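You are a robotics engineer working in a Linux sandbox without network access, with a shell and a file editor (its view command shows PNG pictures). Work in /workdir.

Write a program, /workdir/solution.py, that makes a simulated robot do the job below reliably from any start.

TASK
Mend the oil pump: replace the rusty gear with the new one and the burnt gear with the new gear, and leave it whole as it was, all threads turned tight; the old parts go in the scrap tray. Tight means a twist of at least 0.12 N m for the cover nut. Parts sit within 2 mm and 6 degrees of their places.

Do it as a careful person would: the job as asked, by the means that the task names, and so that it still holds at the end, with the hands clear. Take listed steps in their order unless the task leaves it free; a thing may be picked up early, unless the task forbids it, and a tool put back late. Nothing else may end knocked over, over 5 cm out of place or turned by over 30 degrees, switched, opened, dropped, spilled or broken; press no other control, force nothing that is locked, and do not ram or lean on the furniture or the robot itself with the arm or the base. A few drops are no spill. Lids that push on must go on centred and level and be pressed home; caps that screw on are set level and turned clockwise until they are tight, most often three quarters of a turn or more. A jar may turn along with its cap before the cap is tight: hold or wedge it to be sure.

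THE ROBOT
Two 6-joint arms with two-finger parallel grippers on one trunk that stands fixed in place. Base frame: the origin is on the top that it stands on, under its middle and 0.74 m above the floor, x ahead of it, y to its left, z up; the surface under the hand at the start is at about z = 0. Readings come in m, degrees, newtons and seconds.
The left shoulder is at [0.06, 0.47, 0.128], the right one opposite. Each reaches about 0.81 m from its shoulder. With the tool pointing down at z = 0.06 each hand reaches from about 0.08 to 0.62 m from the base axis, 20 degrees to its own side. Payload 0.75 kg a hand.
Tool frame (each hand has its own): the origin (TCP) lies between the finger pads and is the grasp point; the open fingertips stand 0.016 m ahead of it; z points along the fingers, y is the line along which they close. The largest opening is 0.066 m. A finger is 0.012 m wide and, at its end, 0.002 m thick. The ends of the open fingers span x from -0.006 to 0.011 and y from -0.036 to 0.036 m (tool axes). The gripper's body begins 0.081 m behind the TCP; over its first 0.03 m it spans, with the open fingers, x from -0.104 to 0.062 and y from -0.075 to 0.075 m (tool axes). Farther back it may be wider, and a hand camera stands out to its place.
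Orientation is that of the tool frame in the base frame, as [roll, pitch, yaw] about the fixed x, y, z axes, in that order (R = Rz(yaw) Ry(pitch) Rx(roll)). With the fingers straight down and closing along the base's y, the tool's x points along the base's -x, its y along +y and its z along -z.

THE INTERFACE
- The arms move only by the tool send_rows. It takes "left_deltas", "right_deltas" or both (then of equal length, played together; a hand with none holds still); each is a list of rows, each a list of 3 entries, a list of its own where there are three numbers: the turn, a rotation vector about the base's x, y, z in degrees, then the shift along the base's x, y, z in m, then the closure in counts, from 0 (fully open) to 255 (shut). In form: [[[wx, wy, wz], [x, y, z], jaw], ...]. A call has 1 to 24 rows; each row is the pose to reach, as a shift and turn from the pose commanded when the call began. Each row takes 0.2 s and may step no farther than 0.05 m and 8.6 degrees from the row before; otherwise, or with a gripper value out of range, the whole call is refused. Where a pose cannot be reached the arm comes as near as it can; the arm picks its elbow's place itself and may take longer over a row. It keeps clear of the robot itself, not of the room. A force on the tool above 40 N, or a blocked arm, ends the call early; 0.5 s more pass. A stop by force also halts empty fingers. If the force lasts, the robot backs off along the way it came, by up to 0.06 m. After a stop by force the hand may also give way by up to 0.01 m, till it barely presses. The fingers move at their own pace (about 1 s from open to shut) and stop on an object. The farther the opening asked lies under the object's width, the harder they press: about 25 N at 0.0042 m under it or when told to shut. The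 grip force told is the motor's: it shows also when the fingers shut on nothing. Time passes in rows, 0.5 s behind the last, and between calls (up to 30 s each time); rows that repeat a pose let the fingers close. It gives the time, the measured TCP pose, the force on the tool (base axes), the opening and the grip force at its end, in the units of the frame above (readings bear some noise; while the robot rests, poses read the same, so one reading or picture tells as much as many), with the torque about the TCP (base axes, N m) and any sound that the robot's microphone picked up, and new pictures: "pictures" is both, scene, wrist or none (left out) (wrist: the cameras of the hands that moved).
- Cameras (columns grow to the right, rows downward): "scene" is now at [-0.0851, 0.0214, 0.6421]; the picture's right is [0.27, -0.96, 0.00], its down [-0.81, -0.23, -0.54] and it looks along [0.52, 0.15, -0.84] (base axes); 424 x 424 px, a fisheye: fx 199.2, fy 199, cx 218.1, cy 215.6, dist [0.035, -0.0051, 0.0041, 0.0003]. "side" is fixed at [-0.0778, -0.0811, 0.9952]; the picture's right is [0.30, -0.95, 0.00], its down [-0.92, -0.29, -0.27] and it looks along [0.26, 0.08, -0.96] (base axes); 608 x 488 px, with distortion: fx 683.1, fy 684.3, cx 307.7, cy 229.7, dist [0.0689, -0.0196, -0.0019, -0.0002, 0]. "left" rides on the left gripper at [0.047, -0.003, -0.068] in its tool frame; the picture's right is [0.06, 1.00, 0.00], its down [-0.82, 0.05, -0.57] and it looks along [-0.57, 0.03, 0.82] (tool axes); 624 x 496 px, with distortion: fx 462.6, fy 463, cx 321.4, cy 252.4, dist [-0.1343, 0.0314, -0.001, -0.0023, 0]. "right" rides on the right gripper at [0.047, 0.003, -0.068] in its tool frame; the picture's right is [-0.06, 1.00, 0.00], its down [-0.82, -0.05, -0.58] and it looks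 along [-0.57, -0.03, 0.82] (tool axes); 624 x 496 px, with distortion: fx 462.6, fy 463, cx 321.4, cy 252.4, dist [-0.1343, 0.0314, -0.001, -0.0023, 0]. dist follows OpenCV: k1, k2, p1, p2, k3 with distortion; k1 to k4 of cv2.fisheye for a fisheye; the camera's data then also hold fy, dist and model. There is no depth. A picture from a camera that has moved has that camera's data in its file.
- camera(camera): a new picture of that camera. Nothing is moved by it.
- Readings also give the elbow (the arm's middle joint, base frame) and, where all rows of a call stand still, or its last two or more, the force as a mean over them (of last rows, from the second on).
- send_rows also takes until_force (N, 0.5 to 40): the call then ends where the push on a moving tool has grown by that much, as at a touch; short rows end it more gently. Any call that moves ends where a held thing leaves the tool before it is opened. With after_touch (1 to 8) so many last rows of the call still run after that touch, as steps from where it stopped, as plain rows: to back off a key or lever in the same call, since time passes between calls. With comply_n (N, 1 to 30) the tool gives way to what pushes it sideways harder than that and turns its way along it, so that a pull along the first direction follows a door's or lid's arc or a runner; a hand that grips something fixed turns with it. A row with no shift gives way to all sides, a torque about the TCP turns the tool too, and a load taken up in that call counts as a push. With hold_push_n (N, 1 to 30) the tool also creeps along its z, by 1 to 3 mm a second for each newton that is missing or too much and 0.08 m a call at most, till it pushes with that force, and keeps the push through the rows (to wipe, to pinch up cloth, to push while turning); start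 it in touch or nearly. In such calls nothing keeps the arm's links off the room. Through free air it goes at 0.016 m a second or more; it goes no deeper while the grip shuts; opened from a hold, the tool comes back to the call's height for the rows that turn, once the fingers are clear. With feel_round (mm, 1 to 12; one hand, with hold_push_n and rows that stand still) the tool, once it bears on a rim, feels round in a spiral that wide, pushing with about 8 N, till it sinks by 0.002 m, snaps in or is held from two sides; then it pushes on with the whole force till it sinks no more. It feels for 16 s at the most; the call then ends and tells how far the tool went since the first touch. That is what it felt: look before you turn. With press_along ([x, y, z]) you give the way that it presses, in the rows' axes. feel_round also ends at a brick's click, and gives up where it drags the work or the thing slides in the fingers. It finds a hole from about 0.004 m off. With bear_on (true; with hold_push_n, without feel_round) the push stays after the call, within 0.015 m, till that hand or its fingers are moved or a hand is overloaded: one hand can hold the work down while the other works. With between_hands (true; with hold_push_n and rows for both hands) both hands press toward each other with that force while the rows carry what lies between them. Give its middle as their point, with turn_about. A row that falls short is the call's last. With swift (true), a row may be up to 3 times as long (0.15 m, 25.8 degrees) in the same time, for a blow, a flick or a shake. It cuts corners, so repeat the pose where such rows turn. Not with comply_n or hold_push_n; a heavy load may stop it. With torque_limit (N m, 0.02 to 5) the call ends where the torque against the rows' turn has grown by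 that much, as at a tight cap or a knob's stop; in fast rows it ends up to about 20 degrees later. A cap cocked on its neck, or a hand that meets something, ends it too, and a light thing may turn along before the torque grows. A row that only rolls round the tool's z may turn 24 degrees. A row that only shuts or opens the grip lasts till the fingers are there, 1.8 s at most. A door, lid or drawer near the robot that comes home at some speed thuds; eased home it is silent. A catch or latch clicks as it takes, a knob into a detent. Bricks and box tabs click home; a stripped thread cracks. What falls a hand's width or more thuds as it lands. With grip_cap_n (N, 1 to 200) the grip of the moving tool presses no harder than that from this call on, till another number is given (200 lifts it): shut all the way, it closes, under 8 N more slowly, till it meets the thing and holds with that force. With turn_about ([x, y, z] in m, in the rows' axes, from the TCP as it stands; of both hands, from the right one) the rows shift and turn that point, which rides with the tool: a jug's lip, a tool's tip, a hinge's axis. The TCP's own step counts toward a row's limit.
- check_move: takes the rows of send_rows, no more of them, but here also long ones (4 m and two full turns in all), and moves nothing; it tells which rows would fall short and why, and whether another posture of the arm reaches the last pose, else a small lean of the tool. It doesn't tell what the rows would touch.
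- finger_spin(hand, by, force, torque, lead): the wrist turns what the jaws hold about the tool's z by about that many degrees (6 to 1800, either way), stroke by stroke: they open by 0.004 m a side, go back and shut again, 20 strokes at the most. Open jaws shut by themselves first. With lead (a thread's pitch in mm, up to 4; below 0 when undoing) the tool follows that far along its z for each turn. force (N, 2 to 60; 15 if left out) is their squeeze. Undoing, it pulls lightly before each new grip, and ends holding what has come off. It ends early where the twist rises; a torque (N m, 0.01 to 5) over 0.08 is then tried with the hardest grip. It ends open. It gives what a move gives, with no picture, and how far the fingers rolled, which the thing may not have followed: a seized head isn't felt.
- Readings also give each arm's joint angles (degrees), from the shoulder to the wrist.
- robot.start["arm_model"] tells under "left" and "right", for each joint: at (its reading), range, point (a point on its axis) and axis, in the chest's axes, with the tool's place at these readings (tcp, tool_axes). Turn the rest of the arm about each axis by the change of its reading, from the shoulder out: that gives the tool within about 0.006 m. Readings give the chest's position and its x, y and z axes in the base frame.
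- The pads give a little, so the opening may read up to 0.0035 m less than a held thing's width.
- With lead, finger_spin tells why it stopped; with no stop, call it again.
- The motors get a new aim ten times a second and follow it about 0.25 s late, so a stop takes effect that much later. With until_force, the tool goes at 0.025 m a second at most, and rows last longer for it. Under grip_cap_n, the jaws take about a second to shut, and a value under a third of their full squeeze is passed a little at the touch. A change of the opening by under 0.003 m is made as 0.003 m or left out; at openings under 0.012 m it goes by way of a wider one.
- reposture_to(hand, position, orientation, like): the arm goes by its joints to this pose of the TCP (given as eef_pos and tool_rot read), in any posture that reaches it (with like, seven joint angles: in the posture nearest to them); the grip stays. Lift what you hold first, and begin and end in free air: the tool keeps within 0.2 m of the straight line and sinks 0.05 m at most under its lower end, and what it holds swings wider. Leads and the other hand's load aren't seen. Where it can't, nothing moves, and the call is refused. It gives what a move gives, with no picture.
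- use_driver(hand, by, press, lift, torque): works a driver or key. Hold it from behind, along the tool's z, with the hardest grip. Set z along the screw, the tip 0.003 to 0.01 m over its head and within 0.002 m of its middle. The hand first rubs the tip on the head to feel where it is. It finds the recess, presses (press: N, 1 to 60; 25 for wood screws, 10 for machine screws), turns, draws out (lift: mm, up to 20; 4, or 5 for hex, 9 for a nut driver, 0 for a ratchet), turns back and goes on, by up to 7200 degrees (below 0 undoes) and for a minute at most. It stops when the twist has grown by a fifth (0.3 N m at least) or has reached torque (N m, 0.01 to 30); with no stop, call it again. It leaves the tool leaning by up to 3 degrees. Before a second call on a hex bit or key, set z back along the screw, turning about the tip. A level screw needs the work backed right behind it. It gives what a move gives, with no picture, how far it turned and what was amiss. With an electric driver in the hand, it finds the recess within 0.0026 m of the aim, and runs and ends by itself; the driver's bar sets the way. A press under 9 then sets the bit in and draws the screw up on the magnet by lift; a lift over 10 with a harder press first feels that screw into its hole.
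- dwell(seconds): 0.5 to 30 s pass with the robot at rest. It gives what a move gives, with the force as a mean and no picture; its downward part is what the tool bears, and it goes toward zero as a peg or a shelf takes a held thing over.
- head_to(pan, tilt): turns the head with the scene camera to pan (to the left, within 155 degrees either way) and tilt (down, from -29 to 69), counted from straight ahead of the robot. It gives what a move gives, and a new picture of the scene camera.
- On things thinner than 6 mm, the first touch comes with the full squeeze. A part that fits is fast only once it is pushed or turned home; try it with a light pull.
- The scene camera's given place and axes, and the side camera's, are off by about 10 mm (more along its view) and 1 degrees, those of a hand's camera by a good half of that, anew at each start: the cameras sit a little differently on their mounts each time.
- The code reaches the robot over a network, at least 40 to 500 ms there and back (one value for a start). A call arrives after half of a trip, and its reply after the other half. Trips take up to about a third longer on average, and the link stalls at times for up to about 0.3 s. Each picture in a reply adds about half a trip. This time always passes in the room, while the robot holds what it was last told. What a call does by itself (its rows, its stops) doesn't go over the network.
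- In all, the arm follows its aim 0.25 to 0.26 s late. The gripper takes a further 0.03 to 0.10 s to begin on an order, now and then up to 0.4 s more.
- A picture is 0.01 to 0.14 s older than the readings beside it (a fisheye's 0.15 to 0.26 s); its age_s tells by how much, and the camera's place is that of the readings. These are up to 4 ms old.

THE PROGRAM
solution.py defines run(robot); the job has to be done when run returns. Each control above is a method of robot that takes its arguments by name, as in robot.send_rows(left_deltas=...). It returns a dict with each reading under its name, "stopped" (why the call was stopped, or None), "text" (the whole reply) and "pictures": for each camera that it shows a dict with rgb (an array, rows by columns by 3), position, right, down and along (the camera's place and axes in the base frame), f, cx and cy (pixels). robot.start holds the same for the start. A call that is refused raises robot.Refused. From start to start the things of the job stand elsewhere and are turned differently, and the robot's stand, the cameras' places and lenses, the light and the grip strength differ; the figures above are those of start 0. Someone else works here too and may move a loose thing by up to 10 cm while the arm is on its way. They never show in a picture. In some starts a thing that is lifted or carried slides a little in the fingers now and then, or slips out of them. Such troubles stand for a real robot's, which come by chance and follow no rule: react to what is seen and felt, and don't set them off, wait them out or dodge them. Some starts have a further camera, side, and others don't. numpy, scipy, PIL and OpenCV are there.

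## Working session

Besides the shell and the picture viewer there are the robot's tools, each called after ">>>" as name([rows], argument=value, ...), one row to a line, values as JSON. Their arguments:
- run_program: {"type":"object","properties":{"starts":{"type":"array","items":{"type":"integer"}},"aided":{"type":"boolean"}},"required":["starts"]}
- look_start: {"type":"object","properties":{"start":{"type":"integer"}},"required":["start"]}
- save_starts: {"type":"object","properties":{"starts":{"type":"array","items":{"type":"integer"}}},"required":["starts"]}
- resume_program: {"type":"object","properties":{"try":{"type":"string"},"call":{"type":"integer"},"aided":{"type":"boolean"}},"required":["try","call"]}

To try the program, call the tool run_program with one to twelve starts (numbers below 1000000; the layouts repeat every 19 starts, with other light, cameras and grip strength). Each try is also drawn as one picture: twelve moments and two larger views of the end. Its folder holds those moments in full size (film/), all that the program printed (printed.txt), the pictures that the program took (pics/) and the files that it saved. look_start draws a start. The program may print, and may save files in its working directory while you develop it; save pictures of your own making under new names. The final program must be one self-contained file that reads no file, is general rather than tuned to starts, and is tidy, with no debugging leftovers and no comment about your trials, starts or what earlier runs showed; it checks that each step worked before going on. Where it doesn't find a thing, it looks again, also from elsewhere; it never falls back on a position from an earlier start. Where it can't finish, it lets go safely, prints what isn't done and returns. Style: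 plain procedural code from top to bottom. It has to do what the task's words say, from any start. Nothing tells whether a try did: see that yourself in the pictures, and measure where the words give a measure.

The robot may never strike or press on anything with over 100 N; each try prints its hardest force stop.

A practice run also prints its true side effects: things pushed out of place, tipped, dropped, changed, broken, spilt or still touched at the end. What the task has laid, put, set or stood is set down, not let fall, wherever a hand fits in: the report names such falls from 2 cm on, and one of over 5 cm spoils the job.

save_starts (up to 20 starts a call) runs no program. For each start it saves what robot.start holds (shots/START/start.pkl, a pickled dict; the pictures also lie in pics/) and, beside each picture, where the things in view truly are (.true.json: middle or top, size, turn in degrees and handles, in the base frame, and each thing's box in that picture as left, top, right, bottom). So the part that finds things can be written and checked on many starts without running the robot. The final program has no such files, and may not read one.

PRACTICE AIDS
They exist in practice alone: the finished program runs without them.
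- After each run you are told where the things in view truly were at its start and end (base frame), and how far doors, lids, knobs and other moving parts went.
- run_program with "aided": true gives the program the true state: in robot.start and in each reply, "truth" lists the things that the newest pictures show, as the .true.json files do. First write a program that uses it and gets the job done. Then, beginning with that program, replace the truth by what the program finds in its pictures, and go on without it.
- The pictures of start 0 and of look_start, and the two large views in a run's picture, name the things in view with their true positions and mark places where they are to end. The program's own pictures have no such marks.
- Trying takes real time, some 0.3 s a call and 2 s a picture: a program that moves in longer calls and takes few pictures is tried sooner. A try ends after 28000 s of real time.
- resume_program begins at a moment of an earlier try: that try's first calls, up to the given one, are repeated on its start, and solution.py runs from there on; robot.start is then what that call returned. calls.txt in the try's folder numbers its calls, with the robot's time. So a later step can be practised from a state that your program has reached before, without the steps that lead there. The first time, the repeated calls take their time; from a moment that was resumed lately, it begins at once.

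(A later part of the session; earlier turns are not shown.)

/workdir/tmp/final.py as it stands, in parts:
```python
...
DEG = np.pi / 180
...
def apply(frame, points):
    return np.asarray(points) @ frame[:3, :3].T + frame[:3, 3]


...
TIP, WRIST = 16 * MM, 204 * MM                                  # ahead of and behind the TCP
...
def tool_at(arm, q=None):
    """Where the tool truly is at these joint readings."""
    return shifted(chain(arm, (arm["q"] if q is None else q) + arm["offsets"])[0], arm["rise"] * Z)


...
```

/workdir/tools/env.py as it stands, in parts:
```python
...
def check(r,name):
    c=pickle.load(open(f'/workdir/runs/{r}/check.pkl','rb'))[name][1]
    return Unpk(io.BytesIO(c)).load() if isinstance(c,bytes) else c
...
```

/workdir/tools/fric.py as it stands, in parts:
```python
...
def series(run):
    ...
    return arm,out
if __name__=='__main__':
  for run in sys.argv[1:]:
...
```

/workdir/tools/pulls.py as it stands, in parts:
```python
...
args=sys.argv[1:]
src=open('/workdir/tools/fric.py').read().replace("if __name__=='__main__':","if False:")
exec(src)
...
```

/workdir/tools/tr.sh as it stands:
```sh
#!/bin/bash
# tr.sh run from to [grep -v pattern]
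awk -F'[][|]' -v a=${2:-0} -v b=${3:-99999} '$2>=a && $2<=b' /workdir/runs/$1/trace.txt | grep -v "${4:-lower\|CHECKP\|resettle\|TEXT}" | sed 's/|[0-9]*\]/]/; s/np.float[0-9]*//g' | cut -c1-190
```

>>> run_program(starts=[13,3,4,10,16,1], aided=true)

```text
start 13: the program ran to its end; ended at 1870 s after 1073 calls; force stops 0; side effects: none; picture: runs/028_start13/film.png
truly, at the start (base frame, m): new gear middle [0.162, -0.172, 0.026], turned -114.0 degrees; new gear middle [0.11, -0.321, 0.026], turned 19.0 degrees; pump cover middle [0.186, -0.07, 0.061], turned -90.0 degrees; cover nut middle [0.15, -0.023, 0.063], turned -90.0 degrees; cover nut middle [0.15, -0.117, 0.063], turned -90.0 degrees; cover nut middle [0.222, -0.07, 0.063], turned -90.0 degrees; scrap tray top [0.06, 0.172, 0.004], turned -69.0 degrees; leaflet middle [0.448, -0.141, 0.133], turned -98.0 degrees; gear rack middle [0.245, -0.29, 0.01], turned -90.0 degrees; scrap tray middle [0.06, 0.172, 0.014], turned -69.0 degrees; spanner middle [0.45, -0.47, 0.004], turned -30.0 degrees
truly, at the end (base frame, m): new gear middle [0.18, -0.052, 0.042], turned 126.0 degrees; new gear middle [0.18, -0.088, 0.042], turned 1.0 degrees; pump cover middle [0.186, -0.069, 0.061], turned -90.0 degrees; cover nut middle [0.15, -0.023, 0.063], turned -149.0 degrees; cover nut middle [0.15, -0.117, 0.063], turned -36.0 degrees; cover nut middle [0.222, -0.07, 0.063], turned 13.0 degrees; rusty gear middle [0.046, 0.2, 0.027], turned -105.0 degrees; burnt gear middle [0.082, 0.141, 0.027], turned -24.0 degrees; scrap tray top [0.06, 0.172, 0.004], turned -69.0 degrees; gear rack middle [0.245, -0.29, 0.01], turned -90.0 degrees; spanner middle [0.45, -0.47, 0.004], turned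 -30.0 degrees; leaflet middle [0.448, -0.141, 0.133], turned -98.0 degrees; scrap tray middle [0.06, 0.172, 0.014], turned -69.0 degrees
[1070|1070] DONE ok

start 3: the program ran to its end; ended at 1414 s after 928 calls; force stops 0; side effects: none; picture: runs/028_start3/film.png
truly, at the start (base frame, m): new gear middle [0.177, -0.242, 0.026], turned -94.0 degrees; new gear middle [0.212, -0.419, 0.026], turned 168.0 degrees; pump cover middle [0.186, -0.07, 0.061], turned -90.0 degrees; cover nut middle [0.15, -0.023, 0.063], turned -90.0 degrees; cover nut middle [0.15, -0.117, 0.063], turned -90.0 degrees; cover nut middle [0.222, -0.07, 0.063], turned -90.0 degrees; scrap tray top [0.213, 0.152, 0.004], turned -84.0 degrees; leaflet middle [0.447, 0.055, 0.133], turned -97.0 degrees; scrap tray middle [0.213, 0.152, 0.014], turned -84.0 degrees; gear rack middle [0.245, -0.29, 0.01], turned -90.0 degrees; spanner middle [0.45, -0.47, 0.004], turned -30.0 degrees
truly, at the end (base frame, m): new gear middle [0.18, -0.051, 0.042], turned 11.0 degrees; new gear middle [0.181, -0.088, 0.042], turned -134.0 degrees; pump cover middle [0.187, -0.069, 0.061], turned -90.0 degrees; cover nut middle [0.15, -0.023, 0.063], turned 87.0 degrees; cover nut middle [0.15, -0.117, 0.063], turned 24.0 degrees; cover nut middle [0.222, -0.07, 0.063], turned 26.0 degrees; rusty gear middle [0.214, 0.198, 0.027], turned -132.0 degrees; burnt gear middle [0.218, 0.127, 0.027], turned -29.0 degrees; scrap tray top [0.213, 0.153, 0.004], turned -84.0 degrees; gear rack middle [0.245, -0.29, 0.01], turned -90.0 degrees; spanner middle [0.45, -0.47, 0.004], turned -30.0 degrees; scrap tray middle [0.213, 0.153, 0.014], turned -84.0 degrees
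[924|924] DONE ok

start 4: the program ran to its end; ended at 1439 s after 1061 calls; force stops 0; side effects: none; picture: runs/028_start4/film.png
truly, at the start (base frame, m): new gear middle [0.206, -0.408, 0.026], turned -166.0 degrees; new gear middle [0.102, -0.188, 0.026], turned 59.0 degrees; pump cover middle [0.236, -0.07, 0.061], turned -90.0 degrees; cover nut middle [0.2, -0.023, 0.063], turned -90.0 degrees; cover nut middle [0.2, -0.117, 0.063], turned -90.0 degrees; cover nut middle [0.272, -0.07, 0.063], turned -90.0 degrees; scrap tray top [0.276, 0.17, 0.004], turned -80.0 degrees; leaflet middle [0.483, -0.029, 0.133], turned -96.0 degrees; scrap tray middle [0.276, 0.17, 0.014], turned -80.0 degrees; gear rack middle [0.295, -0.29, 0.01], turned -90.0 degrees; spanner middle [0.5, -0.47, 0.004], turned -30.0 degrees
truly, at the end (base frame, m): new gear middle [0.23, -0.088, 0.042], turned -143.0 degrees; new gear middle [0.23, -0.052, 0.042], turned 89.0 degrees; pump cover middle [0.236, -0.07, 0.061], turned -90.0 degrees; cover nut middle [0.2, -0.023, 0.063], turned 25.0 degrees; cover nut middle [0.2, -0.117, 0.063], turned 25.0 degrees; cover nut middle [0.272, -0.07, 0.063], turned -34.0 degrees; rusty gear middle [0.281, 0.215, 0.027], turned -155.0 degrees; burnt gear middle [0.286, 0.143, 0.027], turned -34.0 degrees; scrap tray top [0.276, 0.17, 0.004], turned -80.0 degrees; gear rack middle [0.295, -0.29, 0.01], turned -90.0 degrees; spanner middle [0.5, -0.47, 0.004], turned -30.0 degrees; scrap tray middle [0.276, 0.17, 0.014], turned -80.0 degrees
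Trouble: the nut 1 has slid in the fingers.
Trouble: the nut 1 has moved.
[1057|1057] DONE ok

start 10: the program ran to its end; ended at 1483 s after 1020 calls; force stops 0; side effects: none; picture: runs/028_start10/film.png
truly, at the start (base frame, m): new gear middle [0.063, -0.12, 0.026], turned 162.0 degrees; new gear middle [0.467, -0.298, 0.026], turned 169.0 degrees; pump cover middle [0.236, -0.07, 0.061], turned -90.0 degrees; cover nut middle [0.2, -0.023, 0.063], turned -90.0 degrees; cover nut middle [0.2, -0.117, 0.063], turned -90.0 degrees; cover nut middle [0.272, -0.07, 0.063], turned -90.0 degrees; scrap tray top [0.278, 0.182, 0.004], turned -104.0 degrees; leaflet middle [0.508, -0.017, 0.133], turned -94.0 degrees; scrap tray middle [0.278, 0.182, 0.014], turned -104.0 degrees; gear rack middle [0.295, -0.29, 0.01], turned -90.0 degrees; spanner middle [0.5, -0.47, 0.004], turned -30.0 degrees
truly, at the end (base frame, m): new gear middle [0.23, -0.088, 0.042], turned 142.0 degrees; new gear middle [0.23, -0.051, 0.042], turned -19.0 degrees; pump cover middle [0.236, -0.07, 0.061], turned -91.0 degrees; cover nut middle [0.2, -0.023, 0.063], turned 26.0 degrees; cover nut middle [0.2, -0.117, 0.063], turned -156.0 degrees; cover nut middle [0.272, -0.07, 0.063], turned 24.0 degrees; rusty gear middle [0.285, 0.224, 0.027], turned -143.0 degrees; burnt gear middle [0.269, 0.15, 0.027], turned -35.0 degrees; scrap tray top [0.278, 0.182, 0.004], turned -104.0 degrees; gear rack middle [0.295, -0.29, 0.01], turned -90.0 degrees; spanner middle [0.5, -0.47, 0.004], turned -30.0 degrees; scrap tray middle [0.278, 0.182, 0.014], turned -104.0 degrees
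[1016|1016] DONE ok

start 16: the program ran to its end; ended at 1311 s after 914 calls; force stops 0; side effects: none; picture: runs/028_start16/film.png
truly, at the start (base frame, m): new gear middle [0.098, -0.092, 0.026], turned -19.0 degrees; new gear middle [0.148, -0.243, 0.026], turned -134.0 degrees; pump cover middle [0.186, -0.07, 0.061], turned -90.0 degrees; cover nut middle [0.15, -0.023, 0.063], turned -90.0 degrees; cover nut middle [0.15, -0.117, 0.063], turned -90.0 degrees; cover nut middle [0.222, -0.07, 0.063], turned -90.0 degrees; scrap tray top [0.202, 0.145, 0.004], turned -120.0 degrees; leaflet middle [0.449, -0.06, 0.133], turned -96.0 degrees; gear rack middle [0.245, -0.29, 0.01], turned -90.0 degrees; scrap tray middle [0.202, 0.145, 0.014], turned -120.0 degrees; spanner middle [0.45, -0.47, 0.004], turned -30.0 degrees
truly, at the end (base frame, m): new gear middle [0.18, -0.088, 0.042], turned 38.0 degrees; new gear middle [0.18, -0.052, 0.042], turned -90.0 degrees; pump cover middle [0.187, -0.07, 0.061], turned -90.0 degrees; cover nut middle [0.15, -0.023, 0.063], turned 88.0 degrees; cover nut middle [0.15, -0.117, 0.063], turned 27.0 degrees; cover nut middle [0.222, -0.07, 0.063], turned 147.0 degrees; rusty gear middle [0.222, 0.19, 0.027], turned -133.0 degrees; burnt gear middle [0.179, 0.124, 0.027], turned -35.0 degrees; scrap tray top [0.202, 0.145, 0.004], turned -120.0 degrees; gear rack middle [0.245, -0.29, 0.01], turned -90.0 degrees; spanner middle [0.45, -0.47, 0.004], turned -30.0 degrees; scrap tray middle [0.202, 0.145, 0.014], turned -120.0 degrees
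Trouble: the nut 3 has slid in the fingers.
[910|910] DONE ok

start 1: the program ran to its end; ended at 1619 s after 1125 calls; force stops 0; side effects: none; picture: runs/028_start1/film.png
truly, at the start (base frame, m): new gear middle [0.148, -0.071, 0.026], turned -86.0 degrees; new gear middle [0.155, -0.152, 0.026], turned 172.0 degrees; pump cover middle [0.236, 0.03, 0.061], turned -90.0 degrees; cover nut middle [0.2, 0.077, 0.063], turned -90.0 degrees; cover nut middle [0.2, -0.017, 0.063], turned -90.0 degrees; cover nut middle [0.272, 0.03, 0.063], turned -90.0 degrees; scrap tray top [0.157, 0.25, 0.004], turned -117.0 degrees; leaflet middle [0.495, -0.024, 0.133], turned -88.0 degrees; gear rack middle [0.295, -0.19, 0.01], turned -90.0 degrees; scrap tray middle [0.157, 0.25, 0.014], turned -117.0 degrees; spanner middle [0.5, -0.37, 0.004], turned -30.0 degrees
truly, at the end (base frame, m): new gear middle [0.23, 0.012, 0.042], turned -111.0 degrees; new gear middle [0.23, 0.048, 0.042], turned 58.0 degrees; pump cover middle [0.236, 0.03, 0.061], turned -90.0 degrees; cover nut middle [0.2, 0.077, 0.063], turned -33.0 degrees; cover nut middle [0.2, -0.017, 0.063], turned 28.0 degrees; cover nut middle [0.272, 0.03, 0.063], turned -10.0 degrees; rusty gear middle [0.185, 0.302, 0.03], turned -136.0 degrees; burnt gear middle [0.133, 0.23, 0.027], turned -66.0 degrees; scrap tray top [0.157, 0.251, 0.004], turned -117.0 degrees; scrap tray middle [0.157, 0.251, 0.014], turned -117.0 degrees; spanner middle [0.5, -0.37, 0.004], turned -30.0 degrees; gear rack middle [0.295, -0.19, 0.01], turned -90.0 degrees
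[1122|1122] DONE ok
```

```bash
cd /workdir; for r in 13 3 4 10 16 1; do echo "== $r"; grep -E "TROUBLE|tight after|inserted|in tray|into tray|free after|LAG|TEXT|CHECK|held well|on stud|set down|search|lying" runs/028_start$r/trace.txt | sed 's/^\[[0-9]*|//' | cut -c1-100 | awk '{printf "%s ; ", $0} END{print ""}' | cut -c1-3000; done
```

```text
== 13
149] free after 19 [-0.25 -0.02 23.1 ] ; 162] set down nut 1 [ 66. -153. 0.] tilt 0.000 lean 0.000 height -1.503 ; 233] free after 19 [-0.68 0.59 22.1 ] ; 246] set down nut 2 [ 96. -195. 0.] tilt 0.000 lean 0.000 height -1.562 ; 311] free after 19 [ 0.59 -0.1 23.07] ; 323] set down nut 3 [ 132. -234. 0.] tilt 0.000 lean 0.000 height -1.206 ; 347] LAG [ 1.12 0.31 -0.05 -0.11 0.15 0.9 ] [1.8, 5.9, -2.0] ; 348] LAG [-1.19 0.59 0.68 -0.18 -0.69 -1.14] [0.4, 0.2, 0.4] ; 350] LAG [-0.63 0.64 0.3 0.02 -0.07 -1.08] [-0.5, 0.5, -0.9] ; 358] set down cover [ -39. -162. 0.] tilt 0.000 lean 0.154 height -1.445 ; 401] into tray -0.917 ; 407] in tray rusty gear 1467.000 ; 415] LAG [ 0.56 -0.14 1.02 -0.07 0.15 1.13] [-0.2, 4.1, 0.0] ; 437] held well? [-0.49 0.13 -0.56] 0.308 ; 441] held well? [-0.58 -0.06 -0.27] 0.373 ; 470] inserted new gear 1 0.270 ; 501] LAG [-0.39 0.83 0.17 1.21 -1.08 -1.22] [-0.5, -6.7, -0.7] ; 514] into tray -1.668 ; 516] LAG [ 0.54 -1.26 -0.3 -1.26 0.3 1.54] [1.8, 0.9, -3.6] ; 520] in tray burnt gear 1044.000 ; 544] LAG [ 0.91 0.31 -0.41 0.32 0.77 0.53] [4.3, 0.9, 1.4] ; 573] search new gear 2 [[ 178.2 -340.6 0. ] [ 489.55 -484.36 0. ]] ; 579] lying [167. 89.25 16.88] -0.000 0.841 [(4416, 90), (3941, 90), (3769, 128)] ; 586] lying [167. 88.5 18. ] -0.000 0.872 [(8783, 90), (7669, 90), (6817, 128)] ; 588] CHECK right hand would fall short: row 11 (row 11: the arm would meet the robot's body; short b ; 589] CHECK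 right hand would fall short: row 12, 13 (row 12: the arm would meet the robot's body; sho ; 610] set down new gear 2 [ 171. -195. 0.] tilt 39.000 lean -39.489 height -0.615 ; 619] lying [180. 36.75 18. ] -0.000 0.790 [(3908, 39), (3550, 128), (3279, 39)] ; 626] lying [179. 37.5 18. ] -0.000 0.807 [(8338, 39), (7619, 128), (7152, 39)] ; 649] set down new gear 2 [ 171. -195. 0.] tilt 0.000 lean -37.745 height 1.322 ; 679] held well? [ 0.01 -0.03 -0.76] 0.517 ; 682] LAG [-0.07 0.63 -1.17 -0.26 0.52 -0.14] [-0.8, -5.1, -1.9] ; 683] held well? [-0.08 0.11 -0.91] 0.495 ; 710] inserted new gear 2 0.290 ; 744] held well? [ 0.2 0.16 -0.62] 0.502 ; 748] held well? [ 0.24 0.22 -0.62] 0.661 ; 772] inserted cover -0.323 ; 801] held well? [-0.76 -0.1 -0.02] 0.669 ; 804] held well? [-0.76 -0.09 0.09] 0.832 ; 815] on stud [-0.19 0.56 -0.98] ; 862] tight after 16 120.000 running 0.011 ; 882] held well? [-0.41 -0.09 0.56] 0.589 ; 886] held well? [-0.32 -0.07 1.47] 0.876 ; 895] on stud [ 0.16 0.87 -1.16] ; 947] tight after 17 10.000 running 0.038 ; 975] held well? [-0.7 -0.12 1.38] 1.082 ; 979] held well? [-0.63 -0.06 2.44] 0.210 ; 1004] on stud [ 0.23 -0.03 0.77] ; 1068] tight after 17 20.000 running 0.014 ; 
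== 3
4] LAG [-1.1 -0.35 0.46 0.34 -0.07 -1.23] [2.7, -0.5, 2.9] ; 123] free after 19 [ 0.16 -0.12 21.78] ; 136] set down nut 1 [ 120. -192. 0.] tilt 0.000 lean -0.000 height -1.289 ; 204] free after 19 [ 0.38 -0.21 22.37] ; 216] set down nut 2 [ 60. -153. 0.] tilt 0.000 lean -0.000 height -1.749 ; 292] free after 19 [-0.32 -0.25 22.09] ; 306] set down nut 3 [ 183. -180. 0.] tilt 0.000 lean 0.000 height -0.752 ; 341] set down cover [ -45. -156. 0.] tilt 0.000 lean -0.087 height -1.638 ; 379] LAG [ 0.13 0.35 1.24 0.51 -0.63 -0.53] [0.6, 0.6, 0.9] ; 394] into tray 1.336 ; 400] in tray rusty gear 1926.000 ; 423] held well? [-0.37 0.16 -0.02] 0.670 ; 427] held well? [-0.47 0.09 0.28] 0.726 ; 452] inserted new gear 1 -3.104 ; 501] into tray -0.784 ; 503] LAG [-0.01 -1.09 -0.02 -0.99 -0.04 1.02] [0.7, 1.2, -2.7] ; 507] in tray burnt gear 1242.000 ; 509] LAG [-0.13 -0.73 1.23 0.38 -0.26 -0.35] [2.3, 7.3, -0.8] ; 529] LAG [ 0.13 0.24 -1.16 -0.08 0.58 0.78] [0.6, 0.8, -5.4] ; 530] held well? [ 0.18 0.01 -0.14] 0.491 ; 534] held well? [ 0.1 -0.01 -0.06] 0.609 ; 554] inserted new gear 2 -3.776 ; 582] held well? [ 0.58 0.14 -0.78] 0.304 ; 586] held well? [ 0.58 0.19 -0.75] 0.473 ; 611] inserted cover 0.014 ; 642] held well? [ 0.13 -0.01 1.28] 0.777 ; 646] held well? [-0.16 -0.11 1.82] 0.586 ; 670] on stud [-0.38 0.93 -1.35] ; 735] tight after 17 10.000 running 0.040 ; 755] held well? [ 0.81 -0.02 0.31] 0.256 ; 759] held well? [ 0.56 -0.08 0.63] 0.426 ; 776] on stud [-0.26 0.87 -1.31] ; 822] tight after 17 10.000 running 0.027 ; 841] held well? [-0.56 0.01 -0.6 ] 1.220 ; 845] held well? [-0.87 0.06 -0.18] 1.043 ; 869] on stud [-0.55 0.76 -0.56] ; 922] tight after 17 5.000 running 0.006 ; 
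== 4
4] LAG [-1.16 -0.15 0.31 0.23 -0.22 -1.21] [3.2, 0.0, 2.7] ; 17] LAG [ 0.52 -0.08 1.25 -0.03 0.29 0.29] [3.7, 2.0, 2.2] ; 122] free after 19 [-0.32 -0.3 23.37] ; 135] set down nut 1 [ 120. -114. 0.] tilt 0.000 lean 0.000 height -1.593 ; 218] free after 19 [-0.99 -0.43 22.72] ; 230] set down nut 2 [ 222. -198. 0.] tilt 0.000 lean -0.000 height -1.397 ; 296] free after 18 [-0.67 -0.2 21.63] ; 309] set down nut 3 [ 171. -198. 0.] tilt 0.000 lean -0.000 height -1.319 ; 347] set down cover [ -12. -153. 0.] tilt 0.000 lean -0.096 height -1.364 ; 400] into tray -0.939 ; 404] LAG [-0.12 -0.55 1.24 0.33 0.28 -0.01] [2.7, 8.5, -0.5] ; 406] in tray rusty gear 1827.000 ; 429] held well? [-0.41 -0.09 0.39] 0.215 ; 433] held well? [-0.38 -0.03 0.17] 0.593 ; 434] LAG [ 0.15 -1.6 0.92 0.31 -0.6 0.01] [4.2, 8.0, -3.1] ; 456] inserted new gear 1 0.215 ; 501] into tray -0.874 ; 507] in tray burnt gear 1260.000 ; 533] held well? [ 0.65 -0.05 0.46] 0.383 ; 536] LAG [ 0.06 -0.06 1.22 0.14 -0.73 -0.04] [1.3, 1.0, 0.3] ; 537] held well? [0.68 0.01 0.24] 0.504 ; 559] inserted new gear 2 0.303 ; 583] held well? [ 0.18 -0.03 -0.46] 0.089 ; 587] held well? [ 0.03 -0.18 -0.41] 0.377 ; 606] inserted cover -0.498 ; 636] held well? [-0.59 -0.07 0.93] 0.920 ; 640] held well? [-0.78 -0.16 1.39] 0.774 ; 661] on stud [ 0.11 0.03 -0.78] ; 673] held well? [-3.5 -0.07 3.52] 1.481 ; 673] TROUBLE the nut 1 has slid in the fingers None ; 686] set down nut 1 [ 120. -114. 0.] tilt 0.000 lean -1.404 height -1.836 ; 699] TROUBLE the nut 1 has moved None ; 709] LAG [-0.11 1.57 -1.32 -0.32 0.63 -0.14] [-2.6, -0.8, -2.5] ; 747] search nut 1 [[ 391.65 -190.74 44. ] [ 76.1 -192.25 6. ] [ 398.08 -123.14 44. ] [ 289.32 -355.2 ; 773] held well? [-1.76 -0.09 -0.02] 0.719 ; 776] held well? [-1.72 -0.09 0.02] 1.061 ; 804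] on stud [-0.5 0.82 -1.57] ; 866] tight after 17 10.000 running 0.012 ; 887] held well? [-0.69 -0.08 0.39] 1.066 ; 891] held well? [-1. -0.11 0.82] 1.005 ; 901] on stud [-0.17 1.19 -1.81] ; 952] tight after 17 10.000 running 0.021 ; 978] held well? [-1.24 -0.08 0.73] 0.921 ; 982] held well? [-1.3 -0.03 0.76] 1.601 ; 1002] on stud [-0.48 1.02 -0.71] ; 1055] tight after 17 5.000 running 0.020 ; 1061] LAG [-0.97 0.97 -0.91 0.07 0.31 -0.43] [-1.3, 0.1, -3.8] ; 
== 10
135] free after 19 [ 0.41 0.41 22.61] ; 148] set down nut 1 [ 222. -198. 0.] tilt 0.000 lean -0.000 height -1.022 ; 224] free after 19 [-0.67 -0.54 22.03] ; 237] set down nut 2 [ 126. -108. 0.] tilt 0.000 lean 0.000 height -0.853 ; 306] free after 19 [ 0.38 0.14 21.45] ; 319] set down nut 3 [ 171. -198. 0.] tilt 0.000 lean 0.000 height -0.880 ; 360] set down cover [ 75. -237. 0.] tilt 0.000 lean 0.213 height -0.558 ; 409] into tray -0.656 ; 411] LAG [-0.01 -1.7 1.26 -0.08 -0.61 -0.02] [1.0, 0.6, -4.0] ; 415] in tray rusty gear 1809.000 ; 432] LAG [ 0.18 -1.2 1.16 -0.13 -0.13 0.26] [7.6, 2.8, -0.7] ; 440] LAG [-0.02 -0.83 -1.26 -0.06 0.66 0.22] [0.2, -0.5, -5.3] ; 441] held well? [ 0.8 -0.03 0.56] 12.043 ; 447] held well? [0.82 0. 0.54] 12.144 ; 481] inserted new gear 1 0.274 ; 519] LAG [ 0.42 0.34 0.39 0.84 -1.23 -0.64] [-3.7, -9.1, -2.5] ; 531] into tray -0.219 ; 537] in tray burnt gear 1206.000 ; 549] lying [260. 42. 20.25] -0.000 0.564 [(2955, 39), (2890, 128), (2821, 39)] ; 557] lying [ 98. 141.5 2.25] -0.000 0.501 [(5505, 128), (5417, 39), (5371, 128)] ; 587] LAG [-0. 0.27 0.53 -0.01 -1.16 -0.4 ] [-2.5, -6.9, -3.9] ; 593] LAG [ 0.31 1.03 -1.23 -0.06 0.86 0.31] [-1.5, -7.5, -2.2] ; 598] search new gear 2 [[ 61.64 -117.55 0. ] [ 544.88 -499.13 0. ]] ; 623] held well? [-0.81 0.1 -1.09] 0.817 ; 628] held well?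 [-0.94 0.11 -1.21] 0.576 ; 645] inserted new gear 2 -0.232 ; 663] LAG [-0.74 0.61 0.45 0.18 -0.41 -1.41] [-1.0, 1.3, 3.2] ; 675] held well? [-0.87 0.17 -0.25] 0.569 ; 679] held well? [-3.01 0.2 0.43] 0.585 ; 694] inserted cover -0.041 ; 705] LAG [ 0.31 -0.36 0.67 0.02 0.04 0.98] [2.4, 5.1, -0.9] ; 724] held well? [-0.2 0. 1.06] 0.259 ; 728] held well? [-0.16 -0.06 1.11] 0.209 ; 744] on stud [-0.79 0.83 0.16] ; 810] tight after 17 10.000 running 0.027 ; 829] held well? [-0.41 -0.02 -1.11] 0.602 ; 833] held well? [-0.62 -0.07 -0.74] 0.672 ; 851] on stud [-0.78 0.83 -1.02] ; 898] tight after 17 10.000 running 0.034 ; 928] held well? [-0.2 -0.02 0.11] 1.199 ; 932] held well? [-0.42 0.01 0.21] 0.523 ; 955] on stud [-0.55 0.43 -0.68] ; 1014] tight after 17 10.000 running 0.040 ; 
== 16
122] free after 19 [ 0.34 -0.19 21.35] ; 135] set down nut 1 [ 69. -153. 0.] tilt 0.000 lean -0.000 height -0.969 ; 200] free after 19 [ 0.85 0.18 20.75] ; 213] set down nut 2 [ 102. -192. 0.] tilt 0.000 lean -0.000 height -1.078 ; 281] free after 19 [ 0.05 -0.83 22.05] ; 294] set down nut 3 [ 180. -186. 0.] tilt 0.000 lean -0.000 height -0.828 ; 330] set down cover [ -33. -159. 0.] tilt 0.000 lean -0.156 height -0.272 ; 374] into tray -0.525 ; 380] in tray rusty gear 1917.000 ; 401] held well? [ 0.22 -0.02 -0.36] 0.682 ; 405] held well? [-0.02 -0.06 0.03] 0.741 ; 425] inserted new gear 1 0.175 ; 473] into tray -0.550 ; 479] in tray burnt gear 1251.000 ; 501] held well? [ 0.04 0.02 -0.53] 0.368 ; 506] held well? [ 0.08 0.06 -0.59] 0.228 ; 529] inserted new gear 2 0.682 ; 562] held well? [-0.4 0.16 0.05] 0.723 ; 566] held well? [-0.36 0.21 0.05] 0.799 ; 592] inserted cover -0.186 ; 616] held well? [-0.3 -0.16 0.24] 0.780 ; 620] held well? [-0.38 -0.19 0.41] 0.567 ; 631] on stud [-0.21 0.95 -0.59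] ; 678] tight after 17 5.000 running 0.015 ; 697] held well? [ 1.32 -0.16 0.04] 0.882 ; 701] held well? [ 1.37 -0.11 -0.19] 0.996 ; 716] on stud [-0.45 0.93 -1.07] ; 771] tight after 17 5.000 running 0.019 ; 796] held well? [-2. -0.16 0.35] 0.913 ; 800] held well? [-2.33 -0.29 0.84] 0.297 ; 800] TROUBLE the nut 3 has slid in the fingers None ; 813] set down nut 3 [ 69. -150. 0.] tilt 0.000 lean -0.295 height -1.245 ; 837] held well? [-0.29 -0.15 0.09] 0.693 ; 841] held well? [-0.42 -0.21 0.31] 0.905 ; 858] on stud [-0.62 0.72 -0.51] ; 908] tight after 17 5.000 running 0.014 ; 
== 1
29] LAG [-0.3 0.72 -1.53 0.31 0.31 0.3 ] [-0.3, -5.3, -3.3] ; 110] LAG [-0.19 0.87 -1.27 0.4 0.55 0.31] [-0.6, -2.2, 0.2] ; 193] free after 19 [ 1.93 0.24 23.49] ; 194] LAG [ 0.1 1.34 -1.24 -0.01 0.69 0. ] [-3.6, -12.8, -3.4] ; 196] LAG [ 0.12 -0.73 1.39 -0.03 -0.21 0.19] [2.5, 7.7, 0.0] ; 206] set down nut 1 [216. -99. 0.] tilt 0.000 lean 0.000 height -0.753 ; 287] free after 19 [ 0.04 0.27 21.97] ; 301] set down nut 2 [252. -84. 0.] tilt 0.000 lean 0.000 height -0.998 ; 387] free after 18 [-0.18 0.17 23.23] ; 390] LAG [-0.11 -0.95 1.64 -0. -0.23 -0.31] [3.3, 6.3, -1.3] ; 400] set down nut 3 [ 219. -144. 0.] tilt 0.000 lean 0.000 height -1.114 ; 405] LAG [-0.03 0.87 -1.21 0.19 0.64 0.1 ] [-2.9, -9.8, -1.8] ; 406] LAG [-0.24 0.34 1.28 0. -0.78 0.07] [0.5, 1.3, 2.4] ; 439] set down cover [ 33. -159. 0.] tilt 0.000 lean 0.069 height -2.395 ; 452] LAG [ 0.01 -0.92 1.22 -0.03 -0.61 -0.07] [3.0, 9.5, 1.5] ; 475] LAG [ 0.1 2.48 -4.22 -0.11 1.65 0.58] [-2.0, -14.8, -1.0] ; 477] LAG [ 0.04 -0.5 2.65 -0.49 -1.63 0.24] [-2.3, -14.8, -1.6] ; 478] LAG [-0.04 -2.13 1.06 -0.42 0.26 -0.16] [3.6, 20.1, -3.8] ; 482] into tray 16.259 ; 484] LAG [-0.01 1.83 -2.56 0.14 1.49 0.15] [-0.9, -5.3, -1.8] ; 486] LAG [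 0.21 -1.41 3.42 0.26 -1.02 -0.17] [0.7, 7.8, -0.4] ; 488] in tray rusty gear 2052.000 ; 496] LAG [ 0.29 -0.23 1.23 0.41 -0.83 0.46] [1.4, 5.9, 0.9] ; 520] held well? [-0.43 0.07 0.3 ] 0.548 ; 523] LAG [-0.27 0.79 -1.58 0.09 0.58 0.08] [-3.3, -11.8, -4.3] ; 525] held well? [-0.38 0.02 0.08] 0.279 ; 562] inserted new gear 1 0.547 ; 615] into tray -2.339 ; 621] in tray burnt gear 1215.000 ; 623] LAG [-0.18 -1.18 1.51 0.11 -0.23 0.22] [3.5, 12.1, 1.0] ; 648] held well? [-1.35 0.03 -0.69] 0.766 ; 652] held well? [-1.52 0.01 -0.53] 0.542 ; 673] inserted new gear 2 0.167 ; 684] LAG [ 0.25 -0.06 1.34 0.06 -0.51 0.52] [-0.1, 5.1, -0.1] ; 703] held well? [0.67 0.16 0.78] 0.483 ; 707] held well? [0.72 0.19 0.78] 0.578 ; 732] inserted cover 18.180 ; 736] held well? [0.76 0.21 0.75] 0.540 ; 775] inserted cover -0.404 ; 801] held well? [-0.25 -0.01 0.86] 0.553 ; 804] LAG [-0.35 1.11 -1.62 0.11 0.74 -0.63] [-3.0, -12.1, -1.8] ; 805] held well? [-0.33 -0.04 0.99] 0.704 ; 830] on stud [-0.27 0.33 -0.34] ; 903] LAG [-0.27 0.96 -1.23 0.24 0.62 -0.08] [-2.5, -6.7, 0.1] ; 909] tight after 17 5.000 running 0.019 ; 913] LAG [ 0.03 -0.73 1.31 0.09 -0.42 0.11] [3.4, 6.7, -0.3] ; 935] held well? [-0.68 -0.02 0.41] 0.807 ; 939] held well? [-0.38 0.06 0.83] 1.326 ; 948] on stud [-0.08 0.83 -1.24] ; 995] tight after 17 5.000 running 0.008 ; 1022] held well? [-0.98 -0.03 1.35] 1.251 ; 1026] held well? [-1.07 0.06 1.39] 1.511 ; 1027] LAG [-0.13 -1.69 1.35 -0.05 -0.79 0.26] [4.3, 12.8, 1.5] ; 1042] on stud [-0.2 1.4 3.37] ; 1120] tight after 17 100.000 running 0.007 ; 1122] LAG [-0.15 -0.54 -1.3 0. 0.9 -0.11] [-0.4, 0.8, -2.6] ; 
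```

View /workdir/runs/028_start1/film.png

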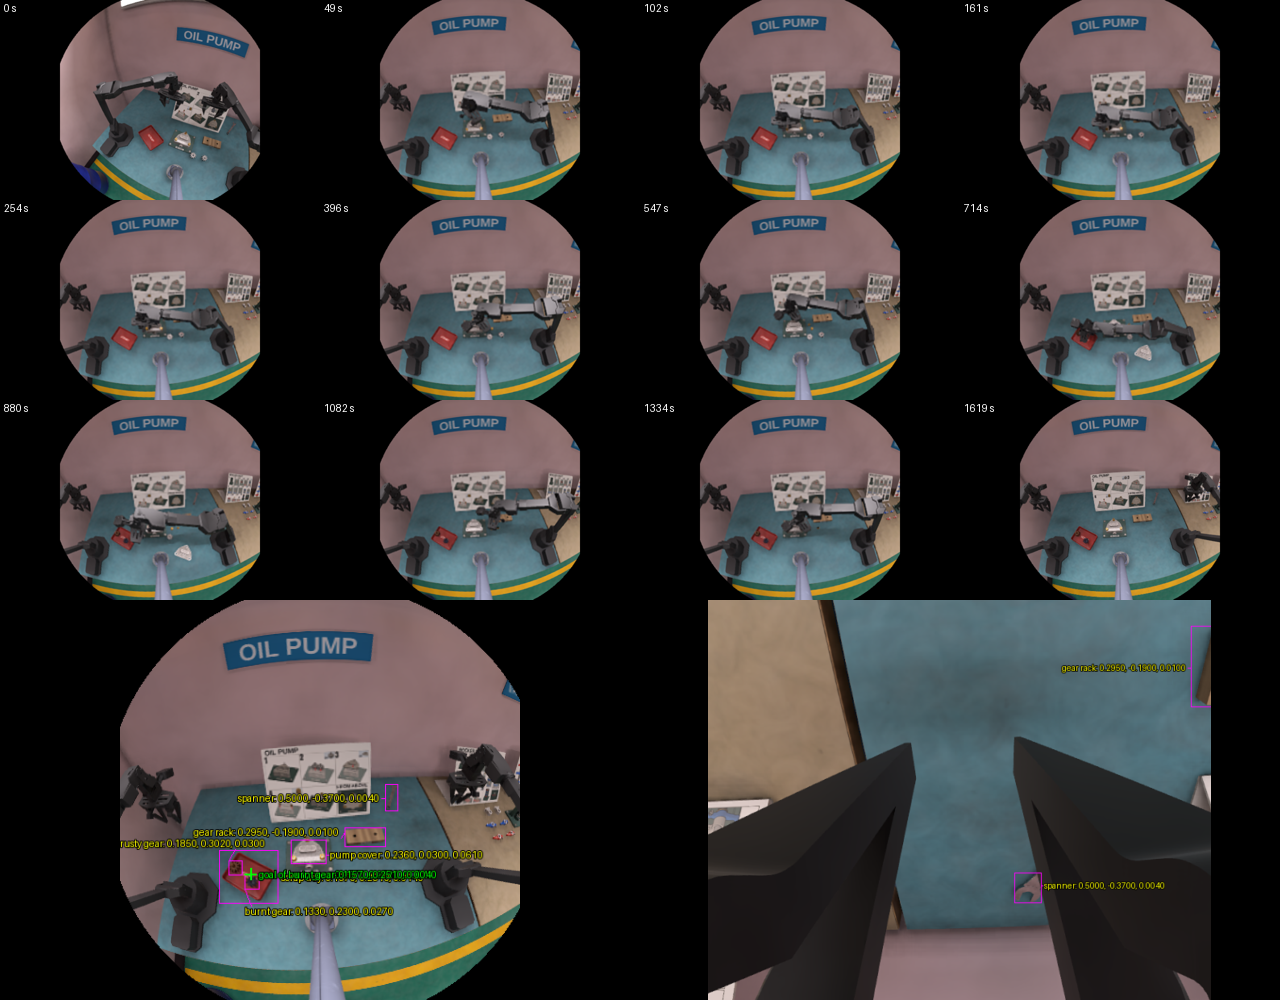

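```bash
cd /workdir && cat > tools/calls.py <<'E'
import sys
args=sys.argv[1:]
exec(open('/workdir/tools/fric.py').read().replace("if __name__=='__main__':","if False:"))
arm,S=series(args[0]); 
try: A=check(args[0],'s1')['arm']; arm['offsets'],arm['rise']=A['offsets'],A['rise']
except Exception: pass
for s in S:
    if int(args[1])<=s['i']<=int(args[2]):
        t=tool_at(arm,s['q'])
        print(s['i'],'n%d'%s['n'],'tip',(apply(t,TIP*Z)*1e3).round(1),'daim',((s['aim']-s['prev'])/DEG).round(1),'lag',((s['aim']-s['q'])/DEG).round(1),'F',s['F'],'g%.1f'%(s['gap']*1e3))
E
python tools/calls.py 028_start1 468 487; tools/tr.sh 028_start1 466 488 | cut -c1-150
```

```text
468 n1 tip [228.2  46.6  73.9] daim [-0.1 -0.2 -0.6 -0.   0.7 -0.1] lag [ 0.1 -1.9 -2.  -0.1  0.6  0.1] F [ 0.6  1.8 -5.2] g10.9
469 n1 tip [228.7  48.1  82.8] daim [ 0.1 -0.  -1.   0.1  0.8 -0. ] lag [ 0.2 -1.9 -1.4  0.   0.2  0. ] F [-0.1 -1.6 -5.1] g10.9
470 n1 tip [228.8  48.2  83.3] daim [-0.1 -0.  -0.3 -0.   0.6  0. ] lag [ 0.1 -2.  -1.5 -0.   0.6  0.1] F [ 3.6 10.2 -2.8] g10.9
471 n1 tip [227.9  46.7  85.7] daim [ 0.1 -0.  -0.9 -0.   0.9 -0. ] lag [ 0.2 -1.9 -2.2 -0.   0.8  0. ] F [ 0.2  2.  -4.4] g10.9
472 n1 tip [228.6  48.   91.5] daim [-0.1  0.7 -1.2  0.   0.8  0. ] lag [ 0.1 -1.2 -2.2  0.   0.8  0.1] F [-0.9 -2.2 -4.8] g10.9
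473 n2 tip [228.6  48.1 132.3] daim [-0.   1.3 -7.9 -0.   7.1  0. ] lag [ 0.1  0.  -2.1 -0.   0.7  0.2] F [ -4.2 -11.7  -4.2] g10.9
475 n10 tip [179.9 268.7  76.2] daim [  8.9  18.8 -12.1   0.  -54.9  51.4] lag [ 0.1  1.6 -6.  -0.1  2.   0.7] F [ -2.  -14.8  -1. ] g10.9
476 n1 tip [179.7 269.3  76.8] daim [ 0. -0.  0.  0. -0. -0.] lag [ 0.1  1.7 -6.1 -0.1  2.4  0.7] F [ -2.5 -14.3  -1.6] g10.9
477 n1 tip [180.7 275.   55.3] daim [-0.1  2.   0.6 -0.1 -3.4  0.3] lag [ 0.1  0.3 -2.9 -0.5 -0.   0.6] F [ -2.3 -14.8  -1.6] g10.9
478 n1 tip [180.3 273.8  40.5] daim [-0.  -2.   2.6 -0.2 -1.2 -0.2] lag [-0.  -2.  -2.3 -0.5  0.7  0.2] F [ 3.6 20.1 -3.8] g10.9
479 n1 tip [181.  272.1  50.2] daim [ 0.  -1.3  0.6 -0.3  0.8  0.2] lag [ 0.1 -1.9 -2.8 -0.9  1.4  0.6] F [ 2.2  9.8 -4. ] g10.9
480 n1 tip [181.8 273.1  53.7] daim [ 0.1  1.5  0.5 -0.  -0.9 -0.2] lag [ 0.2 -0.4 -1.9 -0.8  0.4  0.5] F [ 1.   2.1 -0.2] g10.9
481 n1 tip [182.4 274.   54.7] daim [ 0.   0.1  0.5 -0.3 -0.6  0.2] lag [ 0.2 -0.3 -1.3 -0.8  0.1  0.7] F [ 0.3 -0.4  0.5] g10.9
482 n1 tip [182.8 274.1  57.8] daim [-0.2 -0.9 -1.5  0.3  0.8 -0.3] lag [ 0.  -1.1 -2.2 -0.2  0.4  0.3] F [-1.3 -8.4 -4.3] g10.9
483 n4 tip [182.9 274.8  62. ] daim [ 0.  -0.  -0.5 -0.3  0.5  0.1] lag [ 0.1 -1.1 -2.3 -0.6  0.7  0.6] F [ 1.4  6.8 -0.2] g28.0
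484 n2 tip [183.  273.7 102.7] daim [-0.   1.3 -9.8  0.1  8.9 -0.2] lag [ 0.   0.6 -5.2 -0.3  2.3  0.5] F [-0.9 -5.3 -1.8] g28.0
486 n7 tip [132.1 110.8 150. ] daim [  2.6 -19.8  14.7   0.1  43.4   1.2] lag [ 0.2 -1.6 -1.4 -0.2  0.9  0.2] F [ 0.7  7.8 -0.4] g28.0
487 n4 tip [132.5 109.8 151.5] daim [-0.2  0.8 -0.4 -0.3  0.2  0.2] lag [ 0.  -0.8 -1.6 -0.1  0.7  0.1] F [0.6 2.1 0.9] g65.8
[475] LAG [ 0.1 2.48 -4.22 -0.11 1.65 0.58] [-2.0, -14.8, -1.0]
[476] tray check 436 435 3 848
[477] LAG [ 0.04 -0.5 2.65 -0.49 -1.63 0.24] [-2.3, -14.8, -1.6]
[478] LAG [-0.04 -2.13 1.06 -0.42 0.26 -0.16] [3.6, 20.1, -3.8]
[482] into tray 16.259
[484] LAG [-0.01 1.83 -2.56 0.14 1.49 0.15] [-0.9, -5.3, -1.8]
[486] LAG [ 0.21 -1.41 3.42 0.26 -1.02 -0.17] [0.7, 7.8, -0.4]
[488] in tray rusty gear 2052.000
[488] === STEP 7 fit the new gear 1 t 723.400
```

```bash
cd /workdir && python tools/calls.py 028_start4 655 673; tools/tr.sh 028_start4 636 700 lower | cut -c1-150;  tools/tr.sh 028_start10 537 625 "lower|LAG" | cut -c1-150
```

```text
655 n3 tip [203.2 -22.7  75.8] daim [ 0.  -0.   0.   0.   0.1 -0. ] lag [-0.1 -1.7 -0.1  0.1  0.5 -0.3] F [ 2.2  6.4 -0.3] g12.9
656 n3 tip [202.2 -25.5  76.2] daim [ 0.  -0.   0.  -0.   0.3  0. ] lag [-0.1 -1.7 -0.1  0.  -0.1 -0.2] F [ 0.8  2.1 -1.5] g12.9
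657 n3 tip [202.2 -24.3  76.3] daim [ 0.  -0.   0.   0.  -0.2 -0. ] lag [-0.1 -1.6 -0.1 -0.   0.1 -0.2] F [-0.1  0.3 -1.6] g12.9
658 n1 tip [202.  -24.6  76.3] daim [-0.2  0.4  0.2  0.1  0.  -0.1] lag [-0.3 -1.2  0.1  0.  -0.1 -0.4] F [ 1.2  2.5 -0.9] g12.9
659 n2 tip [201.6 -25.7  71.1] daim [ 0.   1.4 -0.  -0.  -0.   0. ] lag [-0.3 -0.3 -0.1  0.   0.1 -0.4] F [0.7 0.2 2.4] g12.9
660 n2 tip [203.4 -26.4  70.8] daim [ 0.   0.3 -0.  -0.  -0.   0. ] lag [-0.1 -0.1 -0.1  0.3  0.  -0.5] F [-1.5 -4.7  5. ] g12.9
661 n1 tip [203.4 -26.4  70.8] daim [ 0. -0.  0.  0. -0. -0.] lag [-0.1 -0.1 -0.1  0.3  0.  -0.5] F [-2.  -5.   4.3] g12.9
662 n6 tip [199.5 -24.7  70.8] daim [  0.   0.  -0.  -0.   0. 120.] lag [-0.5 -0.3  0.2 -0.2 -0.2  0.3] F [-1.8 -4.8  5.3] g12.9
663 n2 tip [199.2 -23.9  71.7] daim [ 0.2 -1.7 -0.5  0.2  0.7 -0.6] lag [-0.3 -1.9 -0.2  0.1  0.6 -0.3] F [ 2.7  6.4 -8. ] g12.9
664 n2 tip [198.9 -24.4  72.8] daim [-0.1 -0.2 -0.3 -0.   0.5 -0. ] lag [-0.5 -2.  -0.4  0.1  0.7 -0.4] F [ 2.7  6.8 -3.9] g12.9
665 n2 tip [198.4 -27.7  74.8] daim [-0.  -0.1 -0.3 -0.1  0.4  0.1] lag [-0.4 -2.  -0.5  0.1  0.  -0.2] F [ 1.3  3.8 -3.4] g12.9
666 n2 tip [199.6 -26.1  79.1] daim [ 0.  -0.1 -0.3 -0.   0.1 -0.1] lag [-0.3 -1.9 -0.4 -0.  -0.1 -0.2] F [ 0.9  1.2 -2. ] g12.9
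667 n1 tip [198.6 -28.7  81. ] daim [ 0.1 -0.2 -0.2  0.   1.  -0.1] lag [-0.3 -1.8 -0.6  0.1  0.2 -0.4] F [ 1.3 -0.4 -3.6] g12.9
668 n1 tip [198.9 -28.   85. ] daim [ 0.  -0.2 -0.8 -0.   0.6  0. ] lag [-0.2 -2.  -0.6  0.1 -0.1 -0.4] F [-0.7  0.6 -4.2] g12.9
669 n1 tip [199.  -27.9  88.1] daim [ 0.  -0.2 -0.4 -0.   0.6  0. ] lag [-0.2 -2.1 -0.7  0.   0.  -0.3] F [ 0.4  1.  -3.6] g12.9
670 n1 tip [199.  -28.   97.2] daim [-0.  -0.4 -1.1 -0.   1.6 -0. ] lag [-0.2 -2.  -0.6  0.   0.1 -0.3] F [-0.4  0.  -3.4] g12.9
672 n19 tip [201.4 -23.9  94. ] daim [  -0.2    1.9    0.4   -0.    -1.7 -119. ] lag [-0.3 -0.5 -0.2 -0.  -0.4 -0.4] F [ 0.1 -2.   0.9] g12.9
673 n1 tip [201.4 -23.8  93.9] daim [-0. -0.  0. -0. -0. -0.] lag [-0.3 -0.6 -0.2 -0.  -0.4 -0.4] F [-0.9 -2.3  0.7] g12.9
[636] hold nut 1 1.000 58 [-0.52 -0.1 0.44 0.17 -1.02 0.12] 12.900
[636] AUDIT held nut 1 at [ 120.69 -114.48 34.86] err [-0.9 0.7 1.1] tilt 1/1
[636] held well? [-0.59 -0.07 0.93] 0.920
[636] strokes nut 1 0 120 0.194
[640] hold nut 1 0.883 53 [-0.16 -0.04 0.47 -0.3 0.17 -0.37] 12.900
[640] AUDIT held nut 1 at [202.16 -23.96 91.07] err [ 0.6 -0.8 1.9] tilt 1/1
[640] held well? [-0.78 -0.16 1.39] 0.774
[658] pinpoint 11 [ 0.31 0.54 -0.88]
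[661] hold nut 1 0.814 48 [-2.15 0.14 1.24 -1.25 -4.81 1.08] 12.900
[661] AUDIT held nut 1 at [202.31 -24.23 69.19] err [ 0.5 -0.5 1.8] tilt 6/6
[661] on stud [ 0.11 0.03 -0.78]
[663] pull 0.807 12.900 -8.000
[664] pull 2.005 12.900 -3.900
[665] pull 3.987 12.900 -3.400
[666] pull 8.207 12.900 -2.000
[673] hold nut 1 0.881 52 [-0.68 -0.01 0.89 0.98 4.15 -0.65] 12.900
[673] AUDIT held nut 1 at [199.6 -20.63 91.37] err [ 0.2 -1.1 1.6] tilt 2/0
[673] held well? [-3.5 -0.07 3.52] 1.481
[673] TROUBLE the nut 1 has slid in the fingers None
[678] hold nut 1 1.000 58 [ 0.04 -0.12 0.08 0.78 0.49 -0.2 ] 12.900
[678] AUDIT held nut 1 at [ 119.51 -113.75 35.2 ] err [-0.7 -0. 1.8] tilt 0/1
[686] set down nut 1 [ 120. -114. 0.] tilt 0.000 lean -1.404 height -1.836
[695] standing 1.000 179 0.442 0.015
[695] AUDIT located nut 1 at [ 118.56 -113.45 6.94] err [0.2 0.7 0.1] tilt 0/0
[699] hover nut 1 0.000 0 [ 0.09 -2.89 -1.22 0. 0. 0. ]
[699] hover outline nut 1 -1.000
[699] TROUBLE the nut 1 has moved None
[537] in tray burnt gear 1206.000
[537] === STEP 9 fit the new gear 2 t 771.100
[543] seated 0.997 292 [ 0.36 0.23 0.06 -0.12 0.13 -1.31]
[543] mesh 1.232
[549] standing 0.394 117 0.660 0.019
[549] standing 0.500 150 -0.198 3.419
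[549] lying [260. 42. 20.25] -0.000 0.564 [(2955, 39), (2890, 128), (2821, 39)]
[557] lying [ 98. 141.5 2.25] -0.000 0.501 [(5505, 128), (5417, 39), (5371, 128)]
[587] LAG [-0. 0.27 0.53 -0.01 -1.16 -0.4 ] [-2.5, -6.9, -3.9]
[593] LAG [ 0.31 1.03 -1.23 -0.06 0.86 0.31] [-1.5, -7.5, -2.2]
[598] bench: rack [ 295.53 -290.7 ] [76.81 32.09] lumps [[ 61.64 -117.55 0. ] [ 544.88 -499.13 0. ]]
[598] search new gear 2 [[ 61.64 -117.55 0. ] [ 544.88 -499.13 0. ]]
[604] standing 0.505 151 -0.007 0.012
[604] standing 0.759 230 -0.627 3.058
[604] AUDIT located new gear 2 at [ 65.76 -120.17 25.34] err [-0.4 -0.7 0.7] tilt 3/0
[608] hover new gear 2 0.916 141 [-0.4 -0.17 0.82 -0. 0.03 -0.51]
[621] gripped new gear 2 tip [ 65.12 -119.02 36.64] yaw 78.9 tilt 0.1 gap 10.8 33.300 F [-0.5, 3.6, 0.1] Mz 0.000 None
[623] hold new gear 2 0.844 65 [ 1.4 1.03 -0.53 -1.17 2.21 -0.35] 10.800
[623] AUDIT held new gear 2 at [ 64.97 -124.86 53.6 ] err [ 0.4 -0. -0.6] tilt 1/1
[623] held well? [-0.81 0.1 -1.09] 0.817
```

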